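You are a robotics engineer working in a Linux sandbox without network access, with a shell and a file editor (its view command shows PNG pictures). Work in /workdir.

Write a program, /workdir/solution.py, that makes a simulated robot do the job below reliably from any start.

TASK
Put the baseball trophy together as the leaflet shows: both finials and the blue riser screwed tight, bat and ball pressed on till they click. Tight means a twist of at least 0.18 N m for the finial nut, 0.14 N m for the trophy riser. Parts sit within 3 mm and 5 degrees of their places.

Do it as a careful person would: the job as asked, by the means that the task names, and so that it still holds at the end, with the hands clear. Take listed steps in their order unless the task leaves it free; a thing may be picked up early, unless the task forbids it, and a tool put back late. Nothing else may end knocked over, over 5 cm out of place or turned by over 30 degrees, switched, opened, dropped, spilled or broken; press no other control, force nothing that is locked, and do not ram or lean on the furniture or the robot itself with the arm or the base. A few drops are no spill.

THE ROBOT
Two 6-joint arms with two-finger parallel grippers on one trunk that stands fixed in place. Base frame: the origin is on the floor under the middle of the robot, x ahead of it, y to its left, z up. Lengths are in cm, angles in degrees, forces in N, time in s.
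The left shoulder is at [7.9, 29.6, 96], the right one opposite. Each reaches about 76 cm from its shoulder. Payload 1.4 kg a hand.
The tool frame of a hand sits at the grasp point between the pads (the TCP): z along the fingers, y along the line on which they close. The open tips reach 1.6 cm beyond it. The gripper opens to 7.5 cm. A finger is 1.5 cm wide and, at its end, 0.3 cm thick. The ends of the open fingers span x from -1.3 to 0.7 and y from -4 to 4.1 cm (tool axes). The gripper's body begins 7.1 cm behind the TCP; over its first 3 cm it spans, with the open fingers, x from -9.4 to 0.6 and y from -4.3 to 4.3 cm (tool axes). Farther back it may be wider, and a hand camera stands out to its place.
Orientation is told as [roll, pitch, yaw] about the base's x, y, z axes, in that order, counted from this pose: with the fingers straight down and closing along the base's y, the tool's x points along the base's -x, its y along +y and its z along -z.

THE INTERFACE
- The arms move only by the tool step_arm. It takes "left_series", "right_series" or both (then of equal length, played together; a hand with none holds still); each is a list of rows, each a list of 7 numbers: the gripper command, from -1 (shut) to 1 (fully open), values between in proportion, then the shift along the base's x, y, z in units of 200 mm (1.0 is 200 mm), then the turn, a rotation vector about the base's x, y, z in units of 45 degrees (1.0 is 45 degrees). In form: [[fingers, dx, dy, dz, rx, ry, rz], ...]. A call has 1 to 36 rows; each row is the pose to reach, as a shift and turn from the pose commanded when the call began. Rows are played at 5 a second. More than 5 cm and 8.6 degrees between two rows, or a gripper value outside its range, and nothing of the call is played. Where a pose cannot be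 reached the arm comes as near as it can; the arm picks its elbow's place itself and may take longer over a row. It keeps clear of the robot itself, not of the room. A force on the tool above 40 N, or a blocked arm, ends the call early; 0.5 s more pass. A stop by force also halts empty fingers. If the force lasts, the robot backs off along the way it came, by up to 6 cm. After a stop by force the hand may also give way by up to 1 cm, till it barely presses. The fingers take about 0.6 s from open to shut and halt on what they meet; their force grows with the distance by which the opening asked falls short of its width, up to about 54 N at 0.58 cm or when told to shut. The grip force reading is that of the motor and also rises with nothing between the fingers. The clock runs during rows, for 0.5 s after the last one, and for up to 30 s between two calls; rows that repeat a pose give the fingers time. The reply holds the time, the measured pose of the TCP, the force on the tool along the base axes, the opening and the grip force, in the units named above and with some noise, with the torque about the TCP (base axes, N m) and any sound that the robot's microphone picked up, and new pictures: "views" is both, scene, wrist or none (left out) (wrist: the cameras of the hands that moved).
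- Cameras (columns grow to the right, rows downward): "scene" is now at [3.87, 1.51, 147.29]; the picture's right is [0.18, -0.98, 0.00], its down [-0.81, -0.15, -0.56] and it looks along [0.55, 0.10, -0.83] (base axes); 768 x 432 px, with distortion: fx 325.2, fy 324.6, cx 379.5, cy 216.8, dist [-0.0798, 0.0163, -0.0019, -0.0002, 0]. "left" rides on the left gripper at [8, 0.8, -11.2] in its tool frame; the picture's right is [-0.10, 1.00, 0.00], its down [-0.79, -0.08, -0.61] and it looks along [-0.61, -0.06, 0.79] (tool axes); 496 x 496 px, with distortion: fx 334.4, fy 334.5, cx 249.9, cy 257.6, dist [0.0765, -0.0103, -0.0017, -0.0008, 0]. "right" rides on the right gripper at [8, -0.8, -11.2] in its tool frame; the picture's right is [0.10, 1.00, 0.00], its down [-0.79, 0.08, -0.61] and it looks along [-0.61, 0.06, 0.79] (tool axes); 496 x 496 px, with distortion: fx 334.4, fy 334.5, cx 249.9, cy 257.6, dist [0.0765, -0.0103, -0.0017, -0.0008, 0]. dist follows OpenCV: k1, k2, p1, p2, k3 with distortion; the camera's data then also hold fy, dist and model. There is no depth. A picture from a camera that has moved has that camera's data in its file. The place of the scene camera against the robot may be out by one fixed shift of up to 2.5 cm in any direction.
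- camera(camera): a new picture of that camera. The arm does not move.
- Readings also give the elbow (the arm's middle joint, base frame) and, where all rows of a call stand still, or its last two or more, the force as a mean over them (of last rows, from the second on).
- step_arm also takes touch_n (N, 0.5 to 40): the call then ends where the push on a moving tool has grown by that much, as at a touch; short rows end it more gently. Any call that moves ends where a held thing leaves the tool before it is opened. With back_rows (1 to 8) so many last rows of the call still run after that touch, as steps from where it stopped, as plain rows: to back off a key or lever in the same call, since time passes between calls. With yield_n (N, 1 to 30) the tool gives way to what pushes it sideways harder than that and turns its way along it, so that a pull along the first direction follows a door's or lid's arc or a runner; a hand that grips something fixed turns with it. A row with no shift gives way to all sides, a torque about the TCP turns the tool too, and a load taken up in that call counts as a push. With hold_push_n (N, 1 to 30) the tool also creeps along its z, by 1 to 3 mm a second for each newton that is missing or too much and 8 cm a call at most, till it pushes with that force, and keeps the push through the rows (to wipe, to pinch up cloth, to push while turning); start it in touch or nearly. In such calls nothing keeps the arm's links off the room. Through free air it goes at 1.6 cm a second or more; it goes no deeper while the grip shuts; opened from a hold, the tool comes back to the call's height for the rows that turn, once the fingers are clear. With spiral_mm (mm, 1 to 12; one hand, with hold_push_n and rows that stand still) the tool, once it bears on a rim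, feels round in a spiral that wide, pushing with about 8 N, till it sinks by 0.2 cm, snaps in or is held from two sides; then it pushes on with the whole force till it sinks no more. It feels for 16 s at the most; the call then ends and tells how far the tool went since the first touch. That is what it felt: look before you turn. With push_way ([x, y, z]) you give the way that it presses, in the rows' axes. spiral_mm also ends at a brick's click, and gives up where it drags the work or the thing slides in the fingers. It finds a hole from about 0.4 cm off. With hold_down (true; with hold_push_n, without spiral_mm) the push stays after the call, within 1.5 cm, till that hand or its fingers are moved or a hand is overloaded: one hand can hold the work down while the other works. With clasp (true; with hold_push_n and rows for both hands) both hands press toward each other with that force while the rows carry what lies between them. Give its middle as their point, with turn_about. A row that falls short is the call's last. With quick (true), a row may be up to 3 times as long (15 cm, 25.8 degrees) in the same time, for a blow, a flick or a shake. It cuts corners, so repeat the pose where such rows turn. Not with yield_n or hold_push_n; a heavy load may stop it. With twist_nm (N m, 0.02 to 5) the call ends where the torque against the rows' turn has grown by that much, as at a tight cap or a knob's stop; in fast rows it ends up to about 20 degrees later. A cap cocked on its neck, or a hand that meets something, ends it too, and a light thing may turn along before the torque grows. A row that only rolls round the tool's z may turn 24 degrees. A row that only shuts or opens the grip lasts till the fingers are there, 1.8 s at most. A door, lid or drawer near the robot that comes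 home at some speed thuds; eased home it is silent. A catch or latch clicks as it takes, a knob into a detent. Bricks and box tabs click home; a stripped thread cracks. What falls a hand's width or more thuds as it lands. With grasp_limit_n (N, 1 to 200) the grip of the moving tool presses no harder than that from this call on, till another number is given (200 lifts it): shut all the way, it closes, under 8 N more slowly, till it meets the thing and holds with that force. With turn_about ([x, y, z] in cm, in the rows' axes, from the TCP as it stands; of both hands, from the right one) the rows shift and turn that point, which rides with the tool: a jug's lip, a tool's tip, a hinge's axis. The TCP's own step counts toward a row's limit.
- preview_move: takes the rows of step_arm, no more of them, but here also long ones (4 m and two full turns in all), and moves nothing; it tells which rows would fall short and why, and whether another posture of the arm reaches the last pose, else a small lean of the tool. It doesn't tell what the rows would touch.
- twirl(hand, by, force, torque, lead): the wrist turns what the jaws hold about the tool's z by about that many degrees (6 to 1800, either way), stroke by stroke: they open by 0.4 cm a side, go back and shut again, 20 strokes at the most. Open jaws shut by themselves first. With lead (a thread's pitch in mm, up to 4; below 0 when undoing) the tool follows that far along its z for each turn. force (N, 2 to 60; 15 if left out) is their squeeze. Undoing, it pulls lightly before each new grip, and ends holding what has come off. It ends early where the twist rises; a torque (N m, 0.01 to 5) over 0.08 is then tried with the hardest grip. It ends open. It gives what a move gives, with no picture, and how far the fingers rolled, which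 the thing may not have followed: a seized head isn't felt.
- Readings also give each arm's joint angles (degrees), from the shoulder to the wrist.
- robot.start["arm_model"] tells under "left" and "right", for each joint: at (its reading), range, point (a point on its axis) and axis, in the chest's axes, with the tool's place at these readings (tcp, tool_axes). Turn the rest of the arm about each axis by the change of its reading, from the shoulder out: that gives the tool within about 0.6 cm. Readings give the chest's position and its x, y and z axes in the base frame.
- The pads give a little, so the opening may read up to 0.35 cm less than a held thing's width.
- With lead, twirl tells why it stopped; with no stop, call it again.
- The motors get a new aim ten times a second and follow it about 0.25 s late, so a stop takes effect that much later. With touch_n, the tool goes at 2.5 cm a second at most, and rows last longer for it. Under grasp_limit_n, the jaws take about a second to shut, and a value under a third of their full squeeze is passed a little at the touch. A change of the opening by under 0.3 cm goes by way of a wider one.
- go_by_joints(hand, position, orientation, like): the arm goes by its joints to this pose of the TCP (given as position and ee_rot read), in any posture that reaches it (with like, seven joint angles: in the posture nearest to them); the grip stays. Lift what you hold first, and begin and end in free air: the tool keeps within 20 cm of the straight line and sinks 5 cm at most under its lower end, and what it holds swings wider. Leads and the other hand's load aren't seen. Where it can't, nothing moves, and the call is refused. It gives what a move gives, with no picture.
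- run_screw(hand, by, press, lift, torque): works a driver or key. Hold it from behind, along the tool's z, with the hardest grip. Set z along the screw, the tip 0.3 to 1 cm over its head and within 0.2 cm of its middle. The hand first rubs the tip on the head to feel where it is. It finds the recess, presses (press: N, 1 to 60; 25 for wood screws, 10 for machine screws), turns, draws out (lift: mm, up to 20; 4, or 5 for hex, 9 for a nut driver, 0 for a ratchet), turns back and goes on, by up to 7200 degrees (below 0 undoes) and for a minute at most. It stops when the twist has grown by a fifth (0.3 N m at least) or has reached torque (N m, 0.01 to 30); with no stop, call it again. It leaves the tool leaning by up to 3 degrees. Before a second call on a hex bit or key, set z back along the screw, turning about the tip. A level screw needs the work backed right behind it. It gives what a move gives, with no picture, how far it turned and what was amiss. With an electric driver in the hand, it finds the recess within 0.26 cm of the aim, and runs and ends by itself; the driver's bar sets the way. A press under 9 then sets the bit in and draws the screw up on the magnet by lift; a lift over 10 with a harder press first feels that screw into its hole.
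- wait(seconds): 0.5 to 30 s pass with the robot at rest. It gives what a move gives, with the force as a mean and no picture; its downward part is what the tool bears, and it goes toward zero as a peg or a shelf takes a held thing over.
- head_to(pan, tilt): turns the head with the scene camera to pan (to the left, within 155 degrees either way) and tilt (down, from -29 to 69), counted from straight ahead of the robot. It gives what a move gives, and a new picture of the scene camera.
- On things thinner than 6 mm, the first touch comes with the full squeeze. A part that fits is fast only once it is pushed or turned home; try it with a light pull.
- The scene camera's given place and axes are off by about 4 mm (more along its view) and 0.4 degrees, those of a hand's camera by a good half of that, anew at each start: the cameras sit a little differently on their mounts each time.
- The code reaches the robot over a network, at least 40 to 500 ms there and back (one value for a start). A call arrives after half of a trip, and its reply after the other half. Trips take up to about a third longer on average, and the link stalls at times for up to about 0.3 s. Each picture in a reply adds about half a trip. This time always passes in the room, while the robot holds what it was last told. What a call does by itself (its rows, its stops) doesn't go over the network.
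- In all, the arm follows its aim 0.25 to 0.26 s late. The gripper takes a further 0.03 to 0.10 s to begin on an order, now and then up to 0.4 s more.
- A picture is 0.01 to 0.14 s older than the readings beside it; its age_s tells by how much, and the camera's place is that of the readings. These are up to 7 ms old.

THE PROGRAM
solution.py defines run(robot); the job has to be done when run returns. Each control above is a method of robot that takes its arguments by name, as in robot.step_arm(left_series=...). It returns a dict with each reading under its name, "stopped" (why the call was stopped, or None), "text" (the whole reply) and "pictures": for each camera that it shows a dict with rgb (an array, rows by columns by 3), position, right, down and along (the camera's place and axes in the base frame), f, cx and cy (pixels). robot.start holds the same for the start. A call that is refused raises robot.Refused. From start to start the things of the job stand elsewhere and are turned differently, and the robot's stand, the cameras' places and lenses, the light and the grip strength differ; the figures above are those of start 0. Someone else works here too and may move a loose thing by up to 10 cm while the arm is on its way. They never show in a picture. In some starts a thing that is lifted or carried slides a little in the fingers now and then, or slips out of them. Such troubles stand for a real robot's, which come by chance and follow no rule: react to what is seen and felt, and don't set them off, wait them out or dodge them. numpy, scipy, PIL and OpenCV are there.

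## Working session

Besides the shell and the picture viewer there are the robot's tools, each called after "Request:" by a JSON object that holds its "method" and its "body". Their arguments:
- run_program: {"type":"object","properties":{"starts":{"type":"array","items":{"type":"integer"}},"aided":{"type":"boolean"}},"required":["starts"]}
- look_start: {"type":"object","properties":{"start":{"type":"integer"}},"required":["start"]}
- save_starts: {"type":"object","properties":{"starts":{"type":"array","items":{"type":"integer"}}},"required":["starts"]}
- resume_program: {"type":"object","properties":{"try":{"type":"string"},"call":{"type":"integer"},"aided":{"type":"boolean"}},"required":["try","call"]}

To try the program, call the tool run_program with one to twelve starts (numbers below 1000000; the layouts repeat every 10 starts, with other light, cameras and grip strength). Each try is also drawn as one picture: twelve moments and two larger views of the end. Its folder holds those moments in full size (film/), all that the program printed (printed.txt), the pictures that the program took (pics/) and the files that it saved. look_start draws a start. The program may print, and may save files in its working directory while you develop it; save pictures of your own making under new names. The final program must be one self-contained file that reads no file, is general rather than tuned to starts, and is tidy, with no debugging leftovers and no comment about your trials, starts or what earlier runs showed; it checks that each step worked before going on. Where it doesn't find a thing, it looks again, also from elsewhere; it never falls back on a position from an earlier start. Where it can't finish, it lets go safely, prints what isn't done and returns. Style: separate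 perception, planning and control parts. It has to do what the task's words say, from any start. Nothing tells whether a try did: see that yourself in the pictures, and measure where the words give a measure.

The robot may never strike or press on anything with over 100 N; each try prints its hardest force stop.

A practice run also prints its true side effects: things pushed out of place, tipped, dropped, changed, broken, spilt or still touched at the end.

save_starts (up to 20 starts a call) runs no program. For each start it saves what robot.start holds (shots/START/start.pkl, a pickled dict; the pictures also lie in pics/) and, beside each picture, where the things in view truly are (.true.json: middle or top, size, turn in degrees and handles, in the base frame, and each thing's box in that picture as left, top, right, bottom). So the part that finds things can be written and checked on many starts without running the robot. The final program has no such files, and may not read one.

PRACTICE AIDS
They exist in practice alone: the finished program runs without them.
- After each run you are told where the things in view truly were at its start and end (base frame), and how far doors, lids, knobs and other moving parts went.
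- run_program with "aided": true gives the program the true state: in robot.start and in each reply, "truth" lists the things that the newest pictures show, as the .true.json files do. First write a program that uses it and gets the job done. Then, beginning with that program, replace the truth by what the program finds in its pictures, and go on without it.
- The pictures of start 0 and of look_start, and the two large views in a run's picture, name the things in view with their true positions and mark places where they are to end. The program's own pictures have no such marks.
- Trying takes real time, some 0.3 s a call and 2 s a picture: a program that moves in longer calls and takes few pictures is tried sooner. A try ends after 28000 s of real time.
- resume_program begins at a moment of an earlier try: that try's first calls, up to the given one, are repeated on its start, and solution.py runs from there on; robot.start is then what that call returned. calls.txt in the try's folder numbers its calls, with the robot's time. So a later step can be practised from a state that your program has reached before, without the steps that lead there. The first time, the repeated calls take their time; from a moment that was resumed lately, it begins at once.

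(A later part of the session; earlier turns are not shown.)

```bash
cd /workdir && cat src/b_perception.py
```

```text
# ======================================================================================
# Perception: pictures, and fitting the shapes of the parts to their edges
# ======================================================================================

def ramp(value, low, high):
    return np.clip((value - low) / (high - low), 0, 1)


def sample(image, pixels):
    """Bilinear samples of an image at pixels (rows of an array, columns, x and y)."""
    pixels = pixels.astype(np.float32)
    return cv2.remap(image, pixels[..., 0], pixels[..., 1], cv2.INTER_LINEAR, borderMode=cv2.BORDER_REPLICATE)


class View:
    """A picture with its camera. tool and opening are those of the hand that carries it."""

    def __init__(self, picture, tool=None, opening=None):
        axes = np.array([picture["right"], picture["down"], picture["along"]], float).T
        self.pose = pose(picture["position"], Rotation.from_matrix(axes).as_matrix())
        self.focal = np.array([picture["f"], picture.get("fy", picture["f"])])
        self.centre = np.array([picture["cx"], picture["cy"]])
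        self.distortion = np.array(picture.get("dist", np.zeros(5)), float)
        self.rgb = np.asarray(picture["rgb"], np.float32)
        self.size = np.array(self.rgb.shape[1::-1])
        self.mount = None if tool is None else inverse(tool) @ self.pose
        self.opening = opening
        self.hand = self._hand_mask()
        self.likeness = self._likeness()

    def tool(self):
        return self.pose @ inverse(self.mount)

    def project(self, points):
        local = (points - self.pose[:3, 3]) @ self.pose[:3, :3]
        flat = np.clip(local[..., :2] / np.maximum(local[..., 2:], 0.2), -1.6, 1.6)
        x, y = flat[..., 0], flat[..., 1]
        k1, k2, p1, p2, k3 = self.distortion
        r2 = np.minimum(x * x + y * y, 2.4)
        gain = 1 + r2 * (k1 + r2 * (k2 + r2 * k3))
        bent = np.stack([x * gain + 2 * p1 * x * y + p2 * (r2 + 2 * x * x),
                         y * gain + p1 * (r2 + 2 * y * y) + 2 * p2 * x * y], -1)
        return bent * self.focal + self.centre

    def rays(self, pixels):
        matrix = np.array([[self.focal[0], 0, self.centre[0]], [0, self.focal[1], self.centre[1]], [0, 0, 1]])
        flat = cv2.undistortPoints(np.asarray(pixels, float).reshape(-1, 1, 2), matrix, self.distortion)[:, 0]
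        return unit(np.c_[flat, np.ones(len(flat))] @ self.pose[:3, :3].T)

    def on_plane(self, pixels, height):
        rays = self.rays(pixels)
        return self.pose[:3, 3] + rays * ((height - self.pose[2, 3]) / np.minimum(rays[:, 2:], -1e-3))

    def shows(self, pixels, border=3):
        return ((pixels > border) & (pixels < self.size - 1 - border)).all(-1)

    def fill(self, mask, points, value=1):
        hull = cv2.convexHull(np.round(self.project(points) * 8).astype(np.int32))
        cv2.fillConvexPoly(mask, hull, value, shift=3)

    def _hand_mask(self):
        """The pixels that the camera's own hand covers."""
        mask = np.zeros(self.rgb.shape[:2], np.uint8)
        if self.mount is not None:
            for corners in (*finger_corners(self.opening), PALM):
                self.fill(mask, apply(self.tool(), corners))
        return mask

    def _likeness(self):
        """For each material, an image that is high where the picture looks like it."""
        soft = cv2.GaussianBlur(self.rgb, (0, 0), 0.7)
        log = np.log(soft + 6)
        warm, yellow = log[..., 0] - log[..., 1], log[..., 1] - log[..., 2]
        light = np.log(soft.mean(2) + 6)
        plain = (abs(warm - 0.1) < 0.2) & (abs(yellow - 0.1) < 0.25) & (light > np.log(50)) & (self.hand == 0)
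        if plain.sum() > 2000:
            warm, yellow = warm - np.median(warm[plain]), yellow - np.median(yellow[plain])
        self.warm, self.yellow, self.light = warm, yellow, light
        kernel = cv2.getStructuringElement(cv2.MORPH_ELLIPSE, (5, 5))
        return {GOLD: ramp(yellow, 0.2, 0.7) * ramp(yellow - warm, -0.1, 0.25),
                RED: ramp(warm - np.maximum(yellow, 0), 0.3, 0.8),
                BLUE: ramp(-warm - yellow, 0.45, 1.0),
                WHITE: 2.0 * cv2.morphologyEx(light, cv2.MORPH_CLOSE, kernel) - 2 * abs(yellow),
                DARK: -1.6 * cv2.morphologyEx(light, cv2.MORPH_OPEN, kernel) - 2 * abs(warm + yellow + 0.2)}


class Body:
    """A part with its pose. Its origin is the middle of its underside."""

    def __init__(self, kind, where):
        self.kind, self.pose, self.solids = kind, where, SHAPES[kind]
        self._pieces = [piece for solid in self.solids for piece in solid.pieces()]
        self._corners = np.unique(np.vstack([points for points, _ in self._pieces]), axis=0)

    @property
    def position(self):
        return self.pose[:3, 3]

    @property
    def axis(self):
        return self.pose[:3, 2]

    def upright(self):
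        return self.axis[2] > 0.85

    def corners(self):
        return apply(self.pose, self._corners)

    def middle(self):
        corners = self.corners()
        return (corners.min(0) + corners.max(0)) / 2

    def edges(self, eye, spacing):
        local = apply(inverse(self.pose), eye)
        samples = joined([s for solid in self.solids for s in solid.edges(local, spacing)])
        samples["point"] = apply(self.pose, samples["point"])
        for key in ("tangent", "outward"):
            samples[key] = unit(samples[key]) @ self.pose[:3, :3].T
        return samples

    def hides(self, eye, points):
        back = inverse(self.pose)
        return np.any([solid.hides(apply(back, eye), apply(back, points)) for solid in self.solids], axis=0)

    def pieces(self):
        return [(apply(self.pose, points), material) for points, material in self._pieces]

    def clearance(self, points):
        local = apply(inverse(self.pose), points)
        return np.min([solid.clearance(local) for solid in self.solids], axis=0)


class Hull:
    """A convex piece of a hand that may hide parts from a camera."""

    def __init__(self, corners):
        self.planes = ConvexHull(corners).equations

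    def hides(self, eye, points):
        slope = (points - eye) @ self.planes[:, :3].T
        share = -(self.planes[:, :3] @ eye + self.planes[:, 3]) / np.where(abs(slope) < 1e-9, 1e-9, slope)
        first = np.where(slope < 0, share, 0).max(1)
        last = np.where(slope > 0, share, 1).min(1)
        return np.maximum(first, 0) < np.minimum(last, 0.995)


def hand_hulls(tool, opening):
    return [Hull(apply(tool, corners)) for corners in (*finger_corners(opening), PALM)]


def seen_edges(view, body, screens, pixel_spacing=3.5):
    """The samples of a body's edges that the view shows, with their pixels and normals."""
    eye = view.pose[:3, 3]
    spacing = pixel_spacing * max(np.linalg.norm(body.position + body.pose[:3, 2] * 2 - eye), 8) / view.focal[0]
    samples = body.edges(eye, spacing)
    point = samples["point"]
    pixel = view.project(point)
    samples = chosen(dict(samples, pixel=pixel), view.shows(pixel) & ((point - eye) @ view.pose[:3, 2] > 2))
    probe = samples["point"] + 0.04 * samples["outward"] + 0.05 * unit(eye - samples["point"])
    hidden = np.zeros(len(probe), bool)
    for screen in screens:
        hidden |= screen.hides(eye, probe)
    samples = chosen(samples, ~hidden)
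    point, pixel = samples["point"], samples["pixel"]
    along = unit(view.project(point + 0.01 * samples["tangent"]) - pixel)
    normal = np.c_[along[:, 1], -along[:, 0]]
    outward = ((view.project(point + 0.01 * samples["outward"]) - pixel) * normal).sum(1)
    samples["normal"] = normal * np.where(outward < 0, -1, 1)[:, None]
    return samples


def edge_candidates(view, samples, reach, keep=4):
    """Offsets along the normals where the picture has an edge, and how well each suits its sample."""
    offsets = np.arange(-reach - 3, reach + 3.01, 0.5)
    normal, pixel = samples["normal"], samples["pixel"]
    line = pixel[:, None] + offsets[:, None] * normal[:, None]
    along = np.c_[-normal[:, 1], normal[:, 0]][:, None]
    colours = sum(sample(view.rgb, line + k * along) for k in (-1.2, 0, 1.2)) / 3
    slope = np.linalg.norm(ndimage.gaussian_filter1d(colours, 1.3, axis=1, order=1, mode="nearest"), axis=2) * 2
    level = ndimage.uniform_filter1d(colours.mean(2), 7, axis=1)
    suit = ramp(slope / (level + 25), 0.02, 0.17)
    for material, image in view.likeness.items():
        rows = (samples["material"] == material) & samples["outline"]
        if rows.any():
            likeness = sample(image, line[rows])
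            drop = np.roll(likeness, 4, axis=1) - np.roll(likeness, -4, axis=1)
            suit[rows] *= 0.12 + 0.88 * ramp(drop, 0, 0.5)
    before, after = np.roll(slope, 1, axis=1), np.roll(slope, -1, axis=1)
    suit *= (slope >= before) & (slope > after) & (abs(offsets) <= reach)
    fine = offsets + 0.25 * (before - after) / np.minimum(before - 2 * slope + after, -1e-6)
    best = np.argsort(-suit * np.exp(-0.5 * (offsets / reach) ** 2), axis=1)[:, :keep]
    return np.take_along_axis(np.clip(fine, -reach - 1, reach + 1), best, 1), np.take_along_axis(suit, best, 1)


class Unknown:
    """Poses that move together in a fit, with how far they may lie from where they began."""

    def __init__(self, members, spread, axes=None, origin=None):
        self.members = members
        self.frame = pose(members[0].pose[:3, 3] if origin is None else origin)
        self.begin = self.frame.copy()
        both = np.kron(np.eye(2), np.eye(3) if axes is None else axes)
        self.covariance = both @ np.diag(np.asarray(spread, float) ** 2) @ both.T
        self.stiffness = np.linalg.inv(self.covariance)

    def move(self, step):
        frame = nudged(self.frame, step)
        for member in self.members:
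            member.pose = frame @ inverse(self.frame) @ member.pose
        self.frame = frame


def fit(views, bodies, unknowns, reaches=(12, 7, 4, 2.5, 2), screens=()):
    """Moves the unknowns (cameras and bodies) till the bodies' edges lie on those of the pictures.

    Returns, for each view and body, the share of edge samples that the picture bears out and their number.
    """
    support = {}
    for reach in reaches:
        hulls = [hull for view in views if view.mount is not None for hull in hand_hulls(view.tool(), view.opening)]
        rows, candidates, suits, weights, spans = [], [], [], [], []
        for view, body in itertools.product(views, bodies):
            samples = seen_edges(view, body, [*bodies, *hulls, *screens])
            count = len(samples["pixel"])
            support[view, body] = (0.0, count)
            if count < 4:
                continue
            point = samples["point"]
            pull = np.stack([((view.project(point + 0.01 * axis) - samples["pixel"]) * samples["normal"]).sum(1)
                             for axis in np.eye(3)], 1) * 100
            row = np.zeros((count, 6 * len(unknowns)))
            for k, unknown in enumerate(unknowns):
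                sign = (body in unknown.members) - (view in unknown.members)
                row[:, 6 * k:6 * k + 6] = sign * np.c_[pull, np.radians(np.cross(point - unknown.frame[:3, 3], pull))]
            offsets, suit = edge_candidates(view, samples, reach)
            spans.append((view, body, sum(map(len, rows)), count))
            rows.append(row), candidates.append(offsets), suits.append(suit), weights.append(samples["weight"])
        if not rows:
            break
        rows, candidates, suits, weights = map(np.concatenate, (rows, candidates, suits, weights))
        stiffness = block_diag(*[unknown.stiffness for unknown in unknowns])
        strayed = np.concatenate([difference(unknown.frame, unknown.begin) for unknown in unknowns])
        step = np.zeros(rows.shape[1])
        for width in np.geomspace(reach * 0.6, max(reach * 0.25, 0.6), 6):
            miss = candidates - (rows @ step)[:, None]
            match = suits * np.exp(-0.5 * (miss / width) ** 2)
            share = match / (match.sum(1, keepdims=True) + 0.25)
            weight = weights * share.sum(1) / (width + 0.6) ** 2
            target = (share * candidates).sum(1) / np.maximum(share.sum(1), 1e-9)
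            covariance = np.linalg.inv(rows.T @ (rows * weight[:, None]) + stiffness)
            step = covariance @ (rows.T @ (weight * target) - stiffness @ strayed)
        for k, unknown in enumerate(unknowns):
            own = slice(6 * k, 6 * k + 6)
            unknown.move(step[own])
            unknown.covariance = covariance[own, own]
        borne = ramp((suits * (abs(candidates - (rows @ step)[:, None]) < 1.3)).max(1), 0.05, 0.4)
        for view, body, first, count in spans:
            part = slice(first, first + count)
            support[view, body] = (float(np.average(borne[part], weights=weights[part])), count)
    return support


def outline_shifts(view, bodies, screens, reach, count=3):
    """The likeliest shifts, in pixels, that lay the bodies' outlines on the picture's."""
    samples = joined([seen_edges(view, body, screens, 5.0) for body in bodies])
    steps = np.arange(-reach, reach + 0.1, 2.0)
    shifts = np.stack(np.meshgrid(steps, steps), -1).reshape(-1, 2)
    score = np.zeros(len(shifts))
    for material, image in view.likeness.items():
        rows = (samples["material"] == material) & samples["outline"]
        if rows.any():
            image = cv2.GaussianBlur(image, (0, 0), 1.5)
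            pixels, normal = samples["pixel"][rows][:, None] + shifts, samples["normal"][rows][:, None]
            drop = sample(image, pixels - 3 * normal) - sample(image, pixels + 3 * normal)
            free = sample(view.hand, pixels) == 0
            score += (np.clip(drop, -0.1, 0.6) * free).sum(0)
    score = score.reshape(len(steps), -1)
    peaks = np.flatnonzero(score == ndimage.maximum_filter(score, 5))
    return shifts[peaks[np.argsort(-score.flat[peaks])[:count]]]
```

```bash
cd /workdir && cat src/c_survey.py
```

```text
# ======================================================================================
# Perception: finding the table and the parts on it
# ======================================================================================

CELL = 0.5
GRID = np.stack(np.meshgrid(np.arange(12, 104, CELL), np.arange(-72, 72, CELL), [0.0], indexing="ij"), -1)[:, :, 0]
LYING = {"bat": (97, 1.52), "column": (90, 1.7), "finial": (90, 1.22), "riser": (92, 1.76), "ball": (74, 1.35)}


def disc(radius):
    return cv2.getStructuringElement(cv2.MORPH_ELLIPSE, (2 * int(radius) + 1,) * 2)


def opened(mask, radius):
    return cv2.morphologyEx(mask.astype(np.uint8), cv2.MORPH_OPEN, disc(radius)) > 0


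def on_grid(image, points):
    """The values of a map of the table under some points."""
    cells = np.round((points[..., :2] - GRID[0, 0, :2]) / CELL).astype(int)
    return image[np.clip(cells[..., 0], 0, GRID.shape[0] - 1), np.clip(cells[..., 1], 0, GRID.shape[1] - 1)]


def within_reach(points):
    distance = np.min([np.linalg.norm((points - arm.root)[..., :2], axis=-1) for arm in KINEMATICS.values()], 0)
    return (distance < 82) & (points[..., 0] > 20) & (abs(points[..., 1]) < 66)


def mean_over(image, mask):
    return cv2.filter2D(image, -1, (mask / mask.sum()).astype(np.float32))


def lying_pose(kind, position, yaw):
    tilt, height = LYING[kind]
    return pose(position + UP * height, turn(UP * yaw) @ turn([0, tilt, 0]))


class Survey:
    """What one picture tells of the table: which pixels look like its wood, and where parts lie on it."""

    def __init__(self, view, table):
        self.view, self.table = view, table
        pixels = view.project(GRID[50:120:2, 80:210:2] + UP * table).reshape(-1, 2)
        pixels = pixels[view.shows(pixels)].astype(int)
        pixels = pixels[view.hand[pixels[:, 1], pixels[:, 0]] == 0]
        if len(pixels) < 50:
            pixels = np.argwhere(view.hand == 0)[::50, ::-1]
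        warm, yellow, light = (cv2.GaussianBlur(image - np.median(image[pixels[:, 1], pixels[:, 0]]), (0, 0), 0.8)
                               for image in (view.warm, view.yellow, view.light))
        tint = np.hypot(warm, 0.8 * yellow)
        plain = ((tint < 0.1) & (light > -0.45) & (light < 0.35)).astype(np.float32)
        light = light - cv2.blur(light * plain, (81, 81)) / (cv2.blur(plain, (81, 81)) + 0.02)
        clear = (view.hand == 0).astype(np.float32)
        self.wood = clear * (1 - ramp(tint, 0.08, 0.16)) * (1 - ramp(abs(light), 0.2, 0.36))
        self.bright = clear * ramp(light, 0.18, 0.45) * (1 - ramp(tint, 0.2, 0.35))
        self.dark = clear * ramp(-cv2.blur(light, (3, 3)), 0.08, 0.35) * (1 - ramp(tint, 0.3, 0.45))
        self.foreign = np.maximum(ramp(tint + 0.2 * np.minimum(light, 0), 0.14, 0.26) * clear, self.bright)
        self.colours = {m: clear * cv2.morphologyEx(ramp(view.likeness[m], 0.05, 0.6), cv2.MORPH_CLOSE, disc(1))
                        for m in (GOLD, RED, BLUE)}
        glint = ramp(light, 0.2, 0.45) * cv2.dilate(self.colours[GOLD], disc(3)) * ramp(yellow, -0.25, -0.05)
        self.colours[GOLD] = np.maximum(self.colours[GOLD], clear * glint)

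    def from_above(self, image, height=0.0):
        pixels = self.view.project(GRID + UP * (self.table + height))
        return sample(image.astype(np.float32), pixels) * self.view.shows(pixels, 0)

    def covered(self, bodies, margin=0):
        mask = np.zeros(self.wood.shape, np.uint8)
        for body in bodies:
            for points, _ in body.pieces():
                self.view.fill(mask, points)
        return cv2.dilate(mask, disc(margin)) > 0

    def blocks(self, kind, known=(), count=4):
        """Guesses at the base or the slab: a patch of its shade and size with bare table round it."""
        block = SHAPES[kind][0]
        top, gap = block.middle[2] + block.half[2], 0.5 + 1.2 * block.half[2]
        unexplained = ~self.covered(known, 1)
        shade = self.from_above(np.where(unexplained, self.dark if kind == "base" else self.bright, 0.3), top)
        wood = self.from_above(np.where(unexplained, self.wood, 0.6), top)
        steps = np.arange(-28, 29) * CELL
        near = np.stack(np.meshgrid(steps, steps, [0.0], indexing="ij"), -1)[:, :, 0]
        yaws, scores = np.arange(0, 180, 7.5), []
        for yaw in yaws:
            local = near @ turn(UP * yaw)
            beyond = (abs(local) - block.half)[..., :2].max(-1)
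            ring = abs(beyond - gap - 0.7) < 0.7
            halves = [mean_over(wood, ring & (side * local[..., 1] > 0)) for side in (1, -1)]
            scores.append(mean_over(shade, beyond < 0) * (np.minimum(*halves) + np.mean(halves, 0)) / 2)
        best, way, guesses = np.max(scores, 0) * within_reach(GRID), np.argmax(scores, 0), []
        for _ in range(count):
            cell = np.unravel_index(best.argmax(), best.shape)
            guesses.append((float(best[cell]), Body(kind, flat_pose(GRID[cell] + UP * self.table, yaws[way[cell]]))))
            best[np.linalg.norm(GRID - GRID[cell], axis=-1) < 5] = 0
        return [guess for guess in guesses if guess[0] > 0.25]

    def _template(self, body):
        """A picture of the body by materials, and the pixel where it begins."""
        pixels = self.view.project(body.corners())
        corner = np.floor(pixels.min(0)).astype(int) - 4
        labels = np.zeros((np.ceil(pixels.max(0)).astype(int) + 5 - corner)[::-1] * 3, np.uint8)
        eye = self.view.pose[:3, 3]
        for points, material in sorted(body.pieces(), key=lambda piece: -np.linalg.norm(piece[0].mean(0) - eye)):
            outline = cv2.convexHull(np.round((self.view.project(points) - corner) * 3 + 1).astype(np.int32))
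            cv2.fillConvexPoly(labels, outline, material + 1)
        return labels[1::3, 1::3], corner

    def _match(self, body, box, unexplained):
        """Lays the body where it suits the colours round a box best. Returns the area that it explains, and how well."""
        labels, corner = self._template(body)
        size = np.array(labels.shape[::-1])
        low = np.maximum(np.minimum(box[:2] - 8, box[:2] + box[2:] + 8 - size), 0)
        high = np.minimum(np.maximum(box[:2] + box[2:] + 8, box[:2] - 8 + size), self.view.size)
        if (high - low < size).any():
            return 0.0, 0.0, body
        window = np.s_[low[1]:high[1], low[0]:high[0]]

        def total(image, mask):
            return cv2.matchTemplate((image[window] * unexplained[window]).astype(np.float32),
                                     mask.astype(np.float32), cv2.TM_CCORR)

        shape = (labels > 0).astype(np.uint8)
        ring = cv2.dilate(shape, disc(3)) - cv2.dilate(shape, disc(1))
        coloured = (labels > 0) & (labels <= BLUE + 1)
        alike = sum(total(self.colours[m], labels == m + 1) for m in self.colours if (labels == m + 1).any())
        free, foreign = total(np.ones_like(self.wood), coloured), total(self.foreign, ring)
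        gain = 1.7 * alike - 0.7 * free - 0.2 * foreign
        at = np.unravel_index(gain.argmax(), gain.shape)
        quality = alike[at] / max(free[at], 0.6 * coloured.sum()) * (1 - foreign[at] / ring.sum())
        middle = body.middle()
        moved = self.view.on_plane([self.view.project(middle) + low + at[::-1] - corner], middle[2])[0]
        return float(gain[at]), float(quality), Body(body.kind, shifted(body.pose, moved - middle))

    def small_parts(self, known, lying=()):
        """The coloured parts that the picture shows, best first, with how well each suits. Kinds in lying may lie."""
        unexplained = ~self.covered(known, 1)
        blobs = (np.max(list(self.colours.values()), 0) > 0.45) & unexplained
        _, _, boxes, centres = cv2.connectedComponentsWithStats(blobs.astype(np.uint8))
        found = []
        for box, centre in zip(boxes[1:], centres[1:]):
            spot = self.view.on_plane([centre], self.table + 2)[0] - UP * 2
            scale = (self.view.focal[0] / np.linalg.norm(spot - self.view.pose[:3, 3])) ** 2
            if not 1.2 < box[4] / scale < 110 or not within_reach(spot):
                continue
            shapes = [Body(kind, pose(spot)) for kind in LYING]
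            shapes += [Body(kind, lying_pose(kind, spot, yaw)) for kind in lying for yaw in range(0, 360, 15)]
            for _ in range(3):
                matches = [self._match(body, box[:4], unexplained) for body in shapes]
                gain, quality, body = max(matches, key=lambda match: match[0] * (1 if match[2].upright() else 0.9))
                if gain < 0.6 * scale:
                    break
                unexplained &= ~self.covered([body], 1)
                found.append((quality, body))
        return sorted(found, key=lambda entry: -entry[0])


class Ground:
    """Maps of the table that the first of the bodies stands on: how far each cell is from its rim, and from low
    and tall things that are none of the bodies."""

    LOW, TALL = 7.0, 30.0

    def __init__(self, survey, bodies):
        ours = survey.from_above(survey.covered(bodies, 2)) > 0.5
        shaded = cv2.dilate(ours.astype(np.uint8), disc(2.5 / CELL)) > 0
        foreign = (survey.from_above(survey.foreign) > 0.5) & ~ours
        wood = opened((survey.from_above(survey.wood) > 0.5) | shaded & ~foreign, 1.5 / CELL)
        labels, _ = ndimage.label(wood)
        top = (labels == on_grid(labels, bodies[0].position)) & wood
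        self.rim = ndimage.distance_transform_edt(np.pad(top, 1))[1:-1, 1:-1] * CELL
        covered = np.maximum.accumulate(opened(top, 4 / CELL), axis=0) & ~top
        large = covered & (cv2.dilate(opened(covered, 9 / CELL).astype(np.uint8), disc(4 / CELL)) > 0)
        things = opened(covered & foreign, 0.5 / CELL) | large
        self.low, self.tall = (ndimage.distance_transform_edt(~mask) * CELL for mask in (things, large))


class Calibration:
    """A Kalman filter for what the readings don't tell: the joints' offsets, the cameras' seats, the table's height
    and the place of the trophy's base, which every camera measures itself against."""

    OFFSETS = {"left": slice(0, 6), "right": slice(6, 12)}
    SEATS = {"left": slice(12, 18), "right": slice(18, 24), "scene": slice(24, 30)}
    TABLE, BASE = 30, slice(31, 34)

    def __init__(self, table):
        self.state = np.zeros(34)
        self.state[self.TABLE] = table
        arm, seat = [0.8, 0.8, 0.8, 2.5, 2.5, 2.5], [0.15] * 3 + [0.2] * 3
        self.covariance = np.diag(np.r_[arm, arm, seat, seat, [1.3] * 3, [0.4] * 3, 4.0, 5, 5, 20] ** 2)

    def offsets(self, side):
        return self.state[self.OFFSETS[side]]

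    def table(self):
        return float(self.state[self.TABLE])

    def base(self, state=None):
        state = self.state if state is None else state
        x, y, yaw = state[self.BASE]
        return flat_pose([x, y, state[self.TABLE]], yaw)

    def loosen_base(self, shift, yaw, where=None):
        if where is not None:
            self.state[self.BASE] = *where[:2, 3], heading(where[:, 0])
        self.covariance[self.BASE, self.BASE] += np.diag([shift, shift, yaw]) ** 2

    def loosen_arm(self, side):
        """The offsets drift a little with posture and load."""
        self.covariance[self.OFFSETS[side], self.OFFSETS[side]] += np.diag([0.04, 0.08, 0.08, 0.12, 0.12, 0.12]) ** 2

    def _camera(self, source, state):
        name, joints, given = source
        if name == "scene":
            return nudged(given, state[self.SEATS[name]])
        return KINEMATICS[name].forward(joints + state[self.OFFSETS[name]]) @ nudged(given, state[self.SEATS[name]])

    def place(self, view, name, joints=None):
        """Puts a new view's camera where it is believed to be."""
        view.source = (name, joints, view.pose if view.mount is None else view.mount)
        self.replace(view)

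    def replace(self, view):
        name, _, given = view.source
        view.pose = self._camera(view.source, self.state)
        if view.mount is not None:
            view.mount = nudged(given, self.state[self.SEATS[name]])

    def learn(self, view, camera):
        """Takes in a view whose camera, an Unknown, has been fitted to the base. An odd fit means that it has moved."""
        def miss(state):
            believed = self.base() @ inverse(self.base(state)) @ self._camera(view.source, state)
            return difference(camera.frame, believed @ inverse(view.pose) @ camera.frame)

        now = miss(self.state)
        slope = np.array([now - miss(self.state + step) for step in np.eye(len(self.state)) * 0.01]).T * 100
        noise = 6 * camera.covariance + np.diag([0.1] * 3 + [0.2] * 3) ** 2
        spread = slope @ self.covariance @ slope.T + noise
        if now @ np.linalg.solve(spread, now) > 25:
            self.loosen_base(1.0, 4.0)
            spread = slope @ self.covariance @ slope.T + noise
        gain = self.covariance @ slope.T @ np.linalg.inv(spread)
        self.state = self.state + gain @ now
        self.covariance = self.covariance - gain @ spread @ gain.T


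def mean_support(support):
    return sum(share * count for share, count in support.values()) / max(1, sum(count for _, count in support.values()))


class Trouble(Exception):
    """A step did not work out; the job takes stock and tries again."""


class World:
    """What is believed of the table: the trophy as far as it is built, the loose parts and all else."""

    def __init__(self, calibration):
        self.calibration = calibration
        self.base = None
        self.mounted = []
        self.loose = []
        self.phantoms = []
        self.ground = None
        self.eye = None

    def table(self):
        return self.calibration.table()

    def trophy(self, where=None):
        """The base with what is mounted on it, at its believed place or at another."""
        self.base.pose = self.calibration.base() if where is None else where
        for body, seat in self.mounted:
            body.pose = self.base.pose @ seat
        return [self.base, *[body for body, _ in self.mounted]]

    def room(self, points, without=(), most=4.0):
        """How far each point is from anything that stands on the table."""
        flat = points.reshape(-1, 3)
        room = np.full(len(flat), most)
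        if self.ground is None:
            return room.reshape(points.shape[:-1])
        for apart, height in ((self.ground.low, Ground.LOW), (self.ground.tall, Ground.TALL)):
            room = np.minimum(room, np.hypot(on_grid(apart, flat), np.maximum(flat[:, 2] - self.table() - height, 0)))
        for body in [*self.trophy(), *self.loose]:
            if body not in without:
                corners = body.corners()
                near = ((flat > corners.min(0) - most) & (flat < corners.max(0) + most)).all(1)
                if near.any():
                    room[near] = np.minimum(room[near], body.clearance(flat[near]))
        return room.reshape(points.shape[:-1])

    # ---- the head's camera, or any other that overlooks the table

    def _best_on_table(self, view, guesses, bodies_at, screens=()):
        """Fits bodies that stand together on the table from several guesses at their pose, till one holds."""
        best = (0.0, None)
        for guess in guesses:
            bodies = bodies_at(guess)
            unknown = Unknown(bodies, [1.5, 1.5, 0.01, 0.01, 0.01, 8])
            support = mean_support(fit([view], bodies, [unknown], (6, 4, 2.5, 2), screens))
            if support > best[0]:
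                best = (support, bodies[0].pose.copy())
            if support > 0.72:
                break
        return best[1] if best[0] > 0.55 else None

    def _trophy_guesses(self, survey):
        if self.base is not None:
            believed = self.calibration.base()
            yield believed
            for shift in outline_shifts(survey.view, self.trophy(), self.trophy(), 50):
                middle = believed[:3, 3] + UP * 5
                yield shifted(believed, survey.view.on_plane([survey.view.project(middle) + shift], middle[2])[0] - middle)
        self.base = self.base or Body("base", pose())
        for _, guess in survey.blocks("base"):
            yield guess.pose

    def _find_trophy(self, survey):
        view, first = survey.view, self.ground is None
        found = self._best_on_table(view, self._trophy_guesses(survey), self.trophy)
        if found is None:
            if first:
                self.base = None
                raise Trouble("the trophy's base is not in sight")
            return
        believed = self.calibration.base()
        turned_by = wrapped(heading(found[:, 0]) - heading(believed[:, 0]), 180)
        if first or np.linalg.norm((found - believed)[:2, 3]) > 1.2 or abs(turned_by) > 5:
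            self.calibration.loosen_base(3, 10, flat_pose(found[:3, 3], heading(believed[:, 0]) + turned_by))
            camera = Unknown([view], [2, 2, 2, 1, 1, 1])
            fit([view], self.trophy(), [camera], (3, 2, 2))
            self.calibration.learn(view, camera)
            self.calibration.replace(view)

    def _find_slab(self, survey):
        slab, trophy = Body("slab", pose()), self.trophy()

        def guesses():
            yield from (flat_pose([*body.position[:2], survey.table], heading(body.pose[:, 0]))
                        for body in self.loose if body.kind == "slab")
            yield from (guess.pose for _, guess in survey.blocks("slab", trophy))

        def slab_at(where):
            slab.pose = where
            return [slab]

        found = self._best_on_table(survey.view, guesses(), slab_at, trophy)
        return [] if found is None or self._is_phantom(*slab_at(found)) else [slab]

    def _is_phantom(self, body):
        return sum(kind == body.kind and np.linalg.norm((body.position - spot)[:2]) < 2 for kind, spot in self.phantoms) > 1

    def _find_small_parts(self, survey, known, wanted):
        ground = Ground(survey, known)
        parts = []
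        for lying in (False, True):
            missing = [kind for kind in LYING if sum(part.kind == kind for part in parts) < wanted.count(kind)]
            if missing:
                for quality, part in survey.small_parts(known + parts, missing if lying else ()):
                    needed = sum(other.kind == part.kind for other in parts) < wanted.count(part.kind)
                    if needed and quality > 0.42 and on_grid(ground.tall, part.middle()) > 0 and not self._is_phantom(part):
                        parts.append(part)
        return parts

    def take_in(self, view, wanted):
        """Finds the trophy and the wanted kinds of loose parts. Parts that the view can't show stay where they were."""
        survey = Survey(view, self.table())
        if view.mount is None:
            self._find_trophy(survey)
            survey.table = self.table()
        trophy = self.trophy()
        parts = self._find_slab(survey) if "slab" in wanted else []
        parts += self._find_small_parts(survey, trophy + parts, wanted)
        hidden = survey.covered(trophy + parts, 2) | (view.hand > 0)
        for part in self.loose:
            alike = [other for other in parts if other.kind == part.kind]
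            pixels = view.project(part.corners())
            out_of_sight = np.mean(~view.shows(pixels) | (sample(hidden.astype(np.uint8), pixels[None])[0] > 0)) > 0.15
            if (len(alike) < wanted.count(part.kind) and (out_of_sight or view.mount is not None)
                    and all(np.linalg.norm(other.position - part.position) > 3 for other in alike)):
                parts.append(part)
        self.loose = parts
        if view.mount is None:
            self.ground, self.eye = Ground(survey, trophy + parts), view.pose[:3, 3]

    # ---- a hand's camera, close up

    def measure_grip(self, view, part, grip):
        """The pose of a held part in the tool's frame, as the hand's camera sees it."""
        tool, best = view.tool(), (0.0, grip)
        across, along = tool[:3, 1], (tool @ grip)[:3, 2]
        axes = np.array([np.cross(across, along), across, along]).T
        for slid, tipped in ((0, 0), (0.7, 0), (0, 12), (0, -12), (-0.7, 0), (1.4, 0), (0, 25), (0, -25)):
            about = tool[:3, 3] + tool[:3, 2]
            part.pose = pose(about - along * slid, turn(across * tipped)) @ pose(-about) @ tool @ grip
            unknown = Unknown([part], [0.35, 0.15, 0.35, 2, 5, 4 if part.kind == "slab" else 0.01], axes, about)
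            support = fit([view], [part], [unknown])[view, part][0]
            if support > best[0]:
                best = (support, inverse(tool) @ part.pose)
            if support > 0.55:
                break
        if best[0] < 0.35:
            raise Trouble(f"the {part.kind} is not in the hand as it should be")
        return best[1]

    def sight(self, view, part=None, grip=None, reach=40):
        """Fits a hand's camera to the trophy and learns from it. Returns the tool's pose in the base's own frame."""
        trophy, believed = self.trophy(), view.pose.copy()
        carried = [] if part is None else [part]
        middle = view.project(self.base.position + UP * 5)

        def put(camera_pose):
            view.pose = camera_pose
            if part is not None:
                part.pose = view.tool() @ grip

        def shifts():
            yield np.zeros(2)
            put(believed)
            yield from outline_shifts(view, trophy, trophy + carried, reach, 4)

        best = (0.0, None, None)
        for shift in shifts():
            put(believed)
            camera = Unknown([view, *carried], [2, 2, 2, 5, 5, 5], origin=view.tool()[:3, 3])
            rays = view.rays([middle, middle + shift])
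            put(pose(believed[:3, 3], turn_between(rays[1], rays[0]) @ believed[:3, :3]))
            camera.frame = view.pose @ inverse(believed) @ camera.frame
            support = mean_support(fit([view], trophy, [camera], screens=carried + self.loose))
            if support > best[0]:
                best = (support, view.pose.copy(), camera)
            if support > 0.66:
                break
        if best[0] < 0.48:
            put(believed)
            raise Trouble("the trophy is not where it was")
        put(best[1])
        seen = inverse(self.base.pose) @ view.tool()
        self.calibration.loosen_arm(view.source[0])
        self.calibration.loosen_base(0.03, 0.1)
        self.calibration.learn(view, best[2])
        return seen

    def locate(self, view, part, reach=45):
        """Moves a loose part to where a hand's camera sees it."""
        others = [body for body in [*self.trophy(), *self.loose] if body is not part]
        believed, middle = part.pose.copy(), part.middle()
        turns = part.kind == "slab" or not part.upright()
        best = (0.0, believed)
        for shift in outline_shifts(view, [part], [part, *others], reach, 4):
            part.pose = shifted(believed, view.on_plane([view.project(middle) + shift], middle[2])[0] - middle)
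            unknown = Unknown([part], [1, 1, 0.35, 0.01, 0.01, 8 if turns else 0.01], origin=part.middle())
            support = fit([view], [part], [unknown], screens=others)[view, part][0]
            if support > best[0]:
                best = (support, part.pose.copy())
            if support > 0.62:
                break
        if best[0] < 0.42:
            part.pose = believed
            self.phantoms.append((part.kind, part.position))
            self.loose.remove(part)
            raise Trouble(f"the {part.kind} is not where it was seen")
        part.pose = best[1]

    def gap_under(self, view, part):
        """How high a mounted part stands over its seat, by a view that sight has placed. None if it isn't there."""
        trophy = self.trophy(self.base.pose)
        seat = part.pose.copy()
        others, best = [body for body in trophy if body is not part], (0.0, None)
        for gap in (0.0, 0.7):
            part.pose = shifted(seat, UP * gap)
            unknown = Unknown([part], [0.12, 0.12, 0.6, 1, 1, 0.01])
            support = fit([view], [part], [unknown], (7, 4, 2.5, 2), others)[view, part][0]
            best = max(best, (support, float(part.position[2] - seat[2, 3])), key=lambda entry: entry[0])
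        part.pose = seat
        return best[1] if best[0] > 0.35 else None
```

```bash
cd /workdir && cat src/d_planning.py
```

```text
# ======================================================================================
# Planning: where to build, how to take hold of a part, where to set it down, which way to go
# ======================================================================================

# tips: how high over the part's foot the fingertips go; width and force: of the grip; spread: the opening before it.
Grip = namedtuple("Grip", "tips width force spread")
GRIPS = {"bat": Grip(4.6, 1.25, 50, 4.4), "column": Grip(4.0, 3.1, 40, 6.2), "finial": Grip(0.3, 2.45, 40, 5.4),
         "riser": Grip(0.3, 3.4, 40, 6.3), "ball": Grip(2.2, 4.65, 54, 7.5),
         "slab": Grip(SLAB_HEIGHT, 0.45, 54, 3.4), "base": Grip(BASE_HEIGHT, 0.45, 54, 2.6)}
SLAB_END_GRIP = Grip(0.15, 5.1, 40, 7.5)
LYING_GRIP_AT = {"bat": 5.6, "column": 5.2, "finial": 0.9, "riser": 0.9, "ball": BALL_MIDDLE}
PAD = np.array([-0.15, 0.0, 1.0])

# seat: the part's foot in the base's frame; pin: how far its peg or rod stands out; twist: what makes it tight, in N m.
Step = namedtuple("Step", "kind seat pin twist")
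SLAB_FOOT = BASE_HEIGHT + COLUMN_HEIGHT
SLAB_TOP = SLAB_FOOT + SLAB_HEIGHT
LEAFLET = [Step("bat", (0, 0, BASE_HEIGHT), PEG_HEIGHT, None),
           *[Step("column", (x, 0, BASE_HEIGHT), ROD_TOP - BASE_HEIGHT, None) for x in (ROD_X, -ROD_X)],
           Step("slab", (0, 0, SLAB_FOOT), ROD_TOP - SLAB_FOOT, None),
           *[Step("finial", (x, 0, SLAB_TOP), ROD_TOP - SLAB_TOP, 0.18) for x in (ROD_X, -ROD_X)],
           Step("riser", (0, 0, SLAB_TOP), STUD_HEIGHT, 0.14),
           Step("ball", (0, 0, SLAB_TOP + RISER_HEIGHT), PEG_HEIGHT, None)]

# relative: the tool's pose in the part's frame; rise: how far over it the hand waits and looks.
Hold = namedtuple("Hold", "side part relative grip rise lean ease")
Slide = namedtuple("Slide", "hold shift blockers swept")


def pinch_pose(point, lowest, yaw, lean):
    """The tool with its pads round an upright line through point, and its lowest corner at a given height."""
    rotation = hand_rotation(yaw, lean)
    position = point - rotation @ PAD
    position[2] = lowest - (FINGER[:4] @ rotation.T)[:, 2].min()
    return pose(position, rotation)


def hover_pose(tool, rise):
    """Over a grasp, and drawn back the more the hand leans."""
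    return shifted(tool, rise * (UP - 0.6 * tool[:3, 2] * [1, 1, 0]))


def footprint(body, spacing=1.5):
    """Points that cover the table under a block."""
    half = body.solids[0].half
    axes = [np.linspace(-h, h, 2 + int(2 * h / spacing)) for h in half[:2]]
    return apply(body.pose, np.array(list(itertools.product(*axes, [0.5]))))


class Planner:
    SCREW_RADIUS = (27.0, 41.0)
    DIRECT_RADIUS, DIRECT_LEAN = 55.0, 33
    LEANS = (0, 8, 16, 24, 32, 39, 45, 49)

    def __init__(self, world):
        self.world = world

    def margin(self, side, tool):
        return KINEMATICS[side].margin(tool, self.world.calibration.offsets(side))

    def ease(self, side, tools, opening, without=(), carried=None):
        """How well a hand can take all of these poses; None if it can't."""
        margin = self.margin(side, tools[0])
        if margin >= 3:
            margin = min(margin, *[self.margin(side, tool) for tool in tools[-1:] + tools[1:-1]])
        if margin < 3 or apply(tools[0], WRIST_SKIN)[:, 2].min() < self.world.table() + 0.45:
            return None
        points = hand_points(opening) if carried is None else np.vstack([hand_points(opening), carried])
        room = self.world.room(np.array([apply(tool, points) for tool in tools]), without, 2.0).min()
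        if room < 0.4:
            return None
        return 2.5 * np.sqrt(room) + 0.15 * min(margin, 12) - 0.012 * abs(KINEMATICS[side].joints(tools[0])[5])

    # ---- taking hold

    def _pinches(self, side, part):
        """Poses of the tool that would hold the part, with their lean and how far they are from the usual way."""
        if not part.upright():
            point = apply(part.pose, UP * LYING_GRIP_AT[part.kind])
            lowest = max(self.world.table() + 0.2, point[2] - 1.2)
            for yaw, lean in itertools.product(heading(part.axis) + np.array([0, 180]), (-38, -32, 0, 16, 32, 45, 49)):
                yield pinch_pose(point, lowest, yaw, lean), lean, 0.0
            return
        if part.kind in ("slab", "base"):
            turns = (0, 10, -10, 20, -20) if part.kind == "base" else (0, 15, -15, 30, -30, 45, -45, 60, -60, 90)
            yaws = [(heading(part.pose[:, 1]) + half + off, 0.015 * abs(off)) for half in (0, 180) for off in turns]
        else:
            yaws = [(KINEMATICS[side].bearing(part.position) + off, 0.0) for off in range(-90, 91, 15)]
        for (yaw, oddness), lean in itertools.product(yaws, self.LEANS):
            yield pinch_pose(part.position, part.position[2] + GRIPS[part.kind].tips, yaw, lean), lean, oddness

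    def _end_pinches(self, slab):
        for end, off, lean in itertools.product((1, -1), (0, 7, -7, 14, -14), (*self.LEANS, 47, 51)):
            point = apply(slab.pose, [end * (slab.solids[0].half[0] - 0.9), 0, 0])
            yaw = heading(-end * slab.pose[:, 0]) + off
            yield pinch_pose(point, slab.position[2] + SLAB_END_GRIP.tips, yaw, lean), lean, 0.03 * abs(off)

    def holds(self, side, part, by_end=False, without=()):
        """The ways in which a hand can take hold of a part, the easiest first."""
        grip = SLAB_END_GRIP if by_end else GRIPS[part.kind]
        top = part.corners()[:, 2].max()
        holds = []
        for spread in (grip.spread, min(grip.spread, grip.width + 1.9)):
            for tool, lean, oddness in self._end_pinches(part) if by_end else self._pinches(side, part):
                rise = 4.5 if part.kind == "base" else max(3.0, top + 2.6 - tool[2, 3])
                ignored = [*without] if part.kind == "base" else [*without, part]
                tools = [shifted(tool, UP * 1.3 * (part.kind == "base")), hover_pose(tool, rise)]
                ease = self.ease(side, tools, spread, ignored)
                if ease is not None:
                    holds.append(Hold(side, part, inverse(part.pose) @ tool, grip._replace(spread=spread), rise, lean,
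                                      ease - oddness - 0.035 * abs(lean - 16)))
            if holds:
                break
        return sorted(holds, key=lambda hold: -hold.ease)

    # ---- setting down

    def best_pose(self, hold, grip, poses, heights):
        """Of the poses for a held part, the one that its hand reaches best at all these heights over it."""
        opening, best = min(hold.grip.width + 1.8, 7.5), (None, None)
        for where in poses:
            tools = [shifted(where, UP * height) @ inverse(grip) for height in heights]
            ease = self.ease(hold.side, tools, opening, [hold.part])
            if ease is not None and (best[0] is None or ease > best[0]):
                best = (ease, where)
        return best

    def seat_pose(self, hold, grip, step):
        """How the held part is best turned on its seat: (ease, pose in the base's frame), or Nones."""
        base = self.world.trophy()[0].pose
        yaws = (0, 180) if step.kind == "slab" else range(0, 360, 15)
        low = 1.0 if step.kind in ("slab", "finial", "riser") else 0.0
        ease, where = self.best_pose(hold, grip, [base @ flat_pose(step.seat, yaw) for yaw in yaws], (low, step.pin + 3))
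        return ease, None if where is None else inverse(base) @ where

    def direct_hold(self, side, parts, step):
        """The best hold on one of the parts with which the hand can mount it at once, or None."""
        best = (-np.inf, None)
        for part in parts:
            tried = set()
            for hold in self.holds(side, part) if part.upright() else ():
                key = hold.lean if part.kind != "slab" else tuple(hold.relative[:2, 1].round(1)) + (hold.lean,)
                if hold.lean <= self.DIRECT_LEAN and key not in tried and len(tried) < 12:
                    tried.add(key)
                    ease, _ = self.seat_pose(hold, inverse(hold.relative), step)
                    if ease is not None and hold.ease + ease > best[0]:
                        best = (hold.ease + ease, hold)
        return best[1]

    def spots(self, part, worker, keep_off=None):
        """Free places on the table for a part, those that suit the working arm first."""
        ground, table = self.world.ground, self.world.table()
        size = 7.0 if part.kind == "slab" else 1.0 if part.upright() else 3.0
        cells = GRID[::4, ::4].reshape(-1, 3) + UP * table
        radius = KINEMATICS[worker].distance(cells)
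        cells = cells[(on_grid(ground.rim, cells) > size + 3.5) & (radius > 30) & (radius < 62) & (cells[:, 0] > 28)
                      & (abs(cells[:, 1]) < 48)]
        room = self.world.room(cells + UP * 0.5, [part], size + 7.0) - size
        if keep_off is not None:
            room = np.minimum(room, cKDTree(keep_off[:, :2]).query(cells[:, :2])[0] - size)
        hidden = np.any([body.hides(self.world.eye, cells + UP * 0.5) for body in self.world.trophy()], axis=0)
        radius = KINEMATICS[worker].distance(cells)
        cost = (0.35 * np.maximum(radius - 46, 0) + 1.5 * np.maximum(radius - 53, 0) + 0.3 * np.maximum(36 - radius, 0)
                + 0.06 * np.linalg.norm(cells - part.position, axis=1) + 0.9 * (7 - room) + 3 * hidden
                + 0.3 * np.maximum(9 - on_grid(ground.rim, cells), 0))
        order = np.argsort(cost)
        return [(cost[k], cells[k]) for k in order if room[k] > 3.5]

    def landing(self, hold, grip, spots, upright=True):
        """Where the hand can set its part down, standing or else lying with its foot away: (cost, pose), or Nones."""
        kinematics, tried = KINEMATICS[hold.side], 0
        lean = angle_between(grip[:3, 2], -UP) if upright else hold.lean
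        for cost, spot in spots:
            if kinematics.distance(spot) > 47 + 0.42 * lean:
                continue
            if upright:
                poses = [flat_pose(spot, yaw) for yaw in range(0, 360, 20)]
            else:
                poses = [lying_pose(hold.part.kind, spot, kinematics.bearing(spot) + 180 + off) for off in (0, 25, -25, 50, -50)]
            ease, where = self.best_pose(hold, grip, poses, (0, 3))
            if ease is not None:
                return cost - ease, where
            tried += 1
            if tried == 10:
                break
        return None, None

    def hemmed_in(self):
        """The loose parts that would be hard to take once the trophy has grown beside them."""
        world, built = self.world, self.world.mounted
        near = [part for part in world.loose if world.base.clearance(part.corners()).min() < 7]
        stuck = []
        for part in near:
            before = LEAFLET[:max(k for k, step in enumerate(LEAFLET) if step.kind == part.kind)]
            world.mounted = [(Body(step.kind, pose()), pose(step.seat)) for step in before]
            if not any(hold.ease > 2.8 for side in SIDES for hold in self.holds(side, part, without=world.loose)):
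                stuck.append(part)
        world.mounted = built
        return stuck

    def relay(self, part, worker, keep_off=None):
        """A hold and the places for setting the part down elsewhere, if possible upright: (hold, spots), or None."""
        spots = self.spots(part, worker, keep_off)
        if part.upright():
            spots = [(cost, spot) for cost, spot in spots if np.linalg.norm(spot - part.position) > 4]
        holds = [hold for side in SIDES for hold in self.holds(side, part)]
        for upright in (True,) if part.upright() else (True, False):
            best, tried = (np.inf, None), set()
            for hold in holds:
                key = (hold.side, hold.lean, part.upright() or hold.relative[2, 0] > 0)
                if key not in tried:
                    tried.add(key)
                    cost, _ = self.landing(hold, inverse(hold.relative), spots, upright)
                    if cost is not None and cost - hold.ease + (hold.side != worker) < best[0]:
                        best = (cost - hold.ease + (hold.side != worker), hold)
            if best[1] is not None:
                return best[1], spots
        return None

    # ---- sliding the base and the slab

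    def can_screw(self, side, slack=1.3):
        rods = apply(self.world.calibration.base(), [[ROD_X, 0, 0], [-ROD_X, 0, 0]])
        radius = KINEMATICS[side].distance(rods)
        return radius.min() > self.SCREW_RADIUS[0] - 2 * slack and radius.max() < self.SCREW_RADIUS[1] + slack

    def _in_the_way(self, body, shift):
        """The points that a sliding block sweeps and the loose parts near them; None if the table has no room."""
        ground, under = self.world.ground, footprint(body)
        steps = np.linspace(0, 1, 2 + int(np.linalg.norm(shift) / 1.5))
        swept = (under + steps[:, None, None] * shift).reshape(-1, 3)
        rim = min(1.5, on_grid(ground.rim, under).min())
        if on_grid(ground.rim, swept).min() < rim or on_grid(ground.low, under + shift).min() < 3:
            return None
        parts = [part for part in self.world.loose if part is not body]
        return swept, [part for part in parts if part.clearance(swept).min() < 1.6 or part.clearance(under + shift).min() < 3.2]

    def station(self):
        """The working arm and the place for the base, at which that arm can screw with its hand upright."""
        base, loose, best = self.world.trophy()[0], self.world.loose, (np.inf, None, None)
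        rods = apply(base.pose, [[ROD_X, 0, 0], [-ROD_X, 0, 0]])
        shifts = (GRID[::3, ::3].reshape(-1, 3) - base.position) * [1, 1, 0]
        for side, kinematics in KINEMATICS.items():
            far = [part for part in loose if kinematics.distance(part.position) > self.DIRECT_RADIUS]
            if self.can_screw(side):
                best = min(best, (len(far) - 0.5, side, base.position), key=lambda entry: entry[0])
            radius = kinematics.distance(rods + shifts[:, None])
            fitting = ((radius.min(1) > self.SCREW_RADIUS[0]) & (abs(radius.max(1) - self.SCREW_RADIUS[1] + 2) < 2)
                       & (abs(base.position[1] + shifts[:, 1]) < 42))
            for shift in shifts[fitting]:
                way = self._in_the_way(base, shift)
                if way is not None:
                    edge = on_grid(self.world.ground.rim, footprint(base) + shift).min()
                    cost = (1.5 + 0.08 * np.linalg.norm(shift) + len({*far, *way[1]}) + 0.3 * len(way[1])
                            + 0.4 * max(3.5 - edge, 0))
                    best = min(best, (cost, side, base.position + shift), key=lambda entry: entry[0])
        if best[1] is None:
            raise Trouble("there is no room for the base within reach")
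        return best[1:]

    def slide(self, body, shifts, worker):
        """The best way to drag the base or the slab by one of the shifts, or by a good part of it. None if there is none."""
        movable = [part for part in self.world.loose if part is not body]
        holds = [hold for side in SIDES for hold in self.holds(side, body, body.kind == "slab", movable)[:14]]
        best = (np.inf, None)
        for rank, whole in enumerate(shifts):
            way = self._in_the_way(body, whole)
            if way is None or body.kind == "slab" and self.world.trophy()[0].clearance(way[0]).min() < 2:
                continue
            for hold in holds:
                tool = body.pose @ hold.relative
                tools = [hover_pose(tool, hold.rise)]
                for share in np.linspace(0, 1, 7):
                    if self.ease(hold.side, [shifted(tool, whole * share), shifted(tool, whole * share + UP * 5)],
                                 hold.grip.spread, [body, *movable]) is None:
                        break
                    tools.append(shifted(tool, whole * share))
                share = (len(tools) - 2) / 6
                if share < 0.3:
                    continue
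                hand = np.vstack([apply(tool, hand_points(hold.grip.spread)) for tool in tools])
                blockers = [part for part in movable if part in way[1] or part.clearance(hand).min() < 1.0]
                cost = 3 * len(blockers) + 6 * (share < 1) + 3 * (1 - share) + (hold.side != worker) - hold.ease + 0.3 * rank
                if cost < best[0]:
                    low = hand[hand[:, 2] < self.world.table() + 9.5]
                    best = (cost, Slide(hold, whole * share, blockers, np.vstack([way[0], low])))
        return best[1]

    # ---- looking and travelling

    def viewpoint(self, side, target, turned, distances=(27, 32, 38)):
        """A pose from which the hand's camera sees a point clear of the fingers, or None."""
        yaw = KINEMATICS[side].bearing(target) + turned
        for distance, lean in itertools.product(distances, (12, 20, 28, 36, 44)):
            rotation = hand_rotation(yaw, lean)
            tool = pose(target - rotation @ (distance * unit([-0.45, 0, 1]) + CAMERA.mean(0)), rotation)
            if self.margin(side, tool) > 6 and self.world.room(apply(tool, hand_points(7.5))).min() > 3:
                return tool
        return None

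    def _way_up(self, side, tool, height):
        """Poses that lead up to a height, drawn in where the arm's reach asks for it."""
        poses = [tool]
        inward = -direction(KINEMATICS[side].bearing(tool[:3, 3]))
        for z in np.linspace(tool[2, 3], height, 2 + int((height - tool[2, 3]) / 2.2))[1:] if height > tool[2, 3] else ():
            tries = (shifted(poses[-1], UP * (z - poses[-1][2, 3]) + inward * back) for back in np.arange(0, 8, 0.5))
            higher = next((p for p in tries if self.margin(side, p) > 3), None)
            if higher is None:
                break
            poses.append(higher)
        return poses

    def over(self, side, tool, rise):
        return self._way_up(side, tool, tool[2, 3] + rise)[-1]

    def route(self, side, start, goal, points, without=()):
        """Joint angles, one set a row, that lead up, across and down, no higher than the things on the table ask."""
        kinematics, table, best = KINEMATICS[side], self.world.table(), (-np.inf, None)
        if kinematics.joints(start) is None or kinematics.joints(goal) is None:
            raise Trouble(f"the {side} hand cannot reach there")
        high = max(start[2, 3], goal[2, 3])
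        for height in np.arange(high, max(high, table + 27) + 0.1, 2.5):
            up, down = (self._way_up(side, end, height) for end in (start, goal))
            a, b = kinematics.joints(up[-1]), kinematics.joints(down[-1])
            count = 2 + int(max(abs(b - a) / [5, 5, 6, 7, 7, 8]))
            across = [a + (b - a) * k / count for k in range(count + 1)]
            checked = [kinematics.forward(q) for q in np.linspace(a, b, 2 * count)]
            checked += [p for way in (up, down) for p in way if np.linalg.norm((p - way[0])[:2, 3]) > 0.6]
            swept = np.array([apply(tool, points) for tool in checked])
            room = min(self.world.room(swept, without, 3.0).min(), swept[..., 2].min() - table + 1)
            if room > best[0] + 0.2:
                best = (room, [*map(kinematics.joints, up[1:]), *across, *map(kinematics.joints, down[::-1])])
            if room > 2.5:
                break
        if best[0] < 0.3:
            raise Trouble(f"the {side} hand has no free way")
        return best[1]
```

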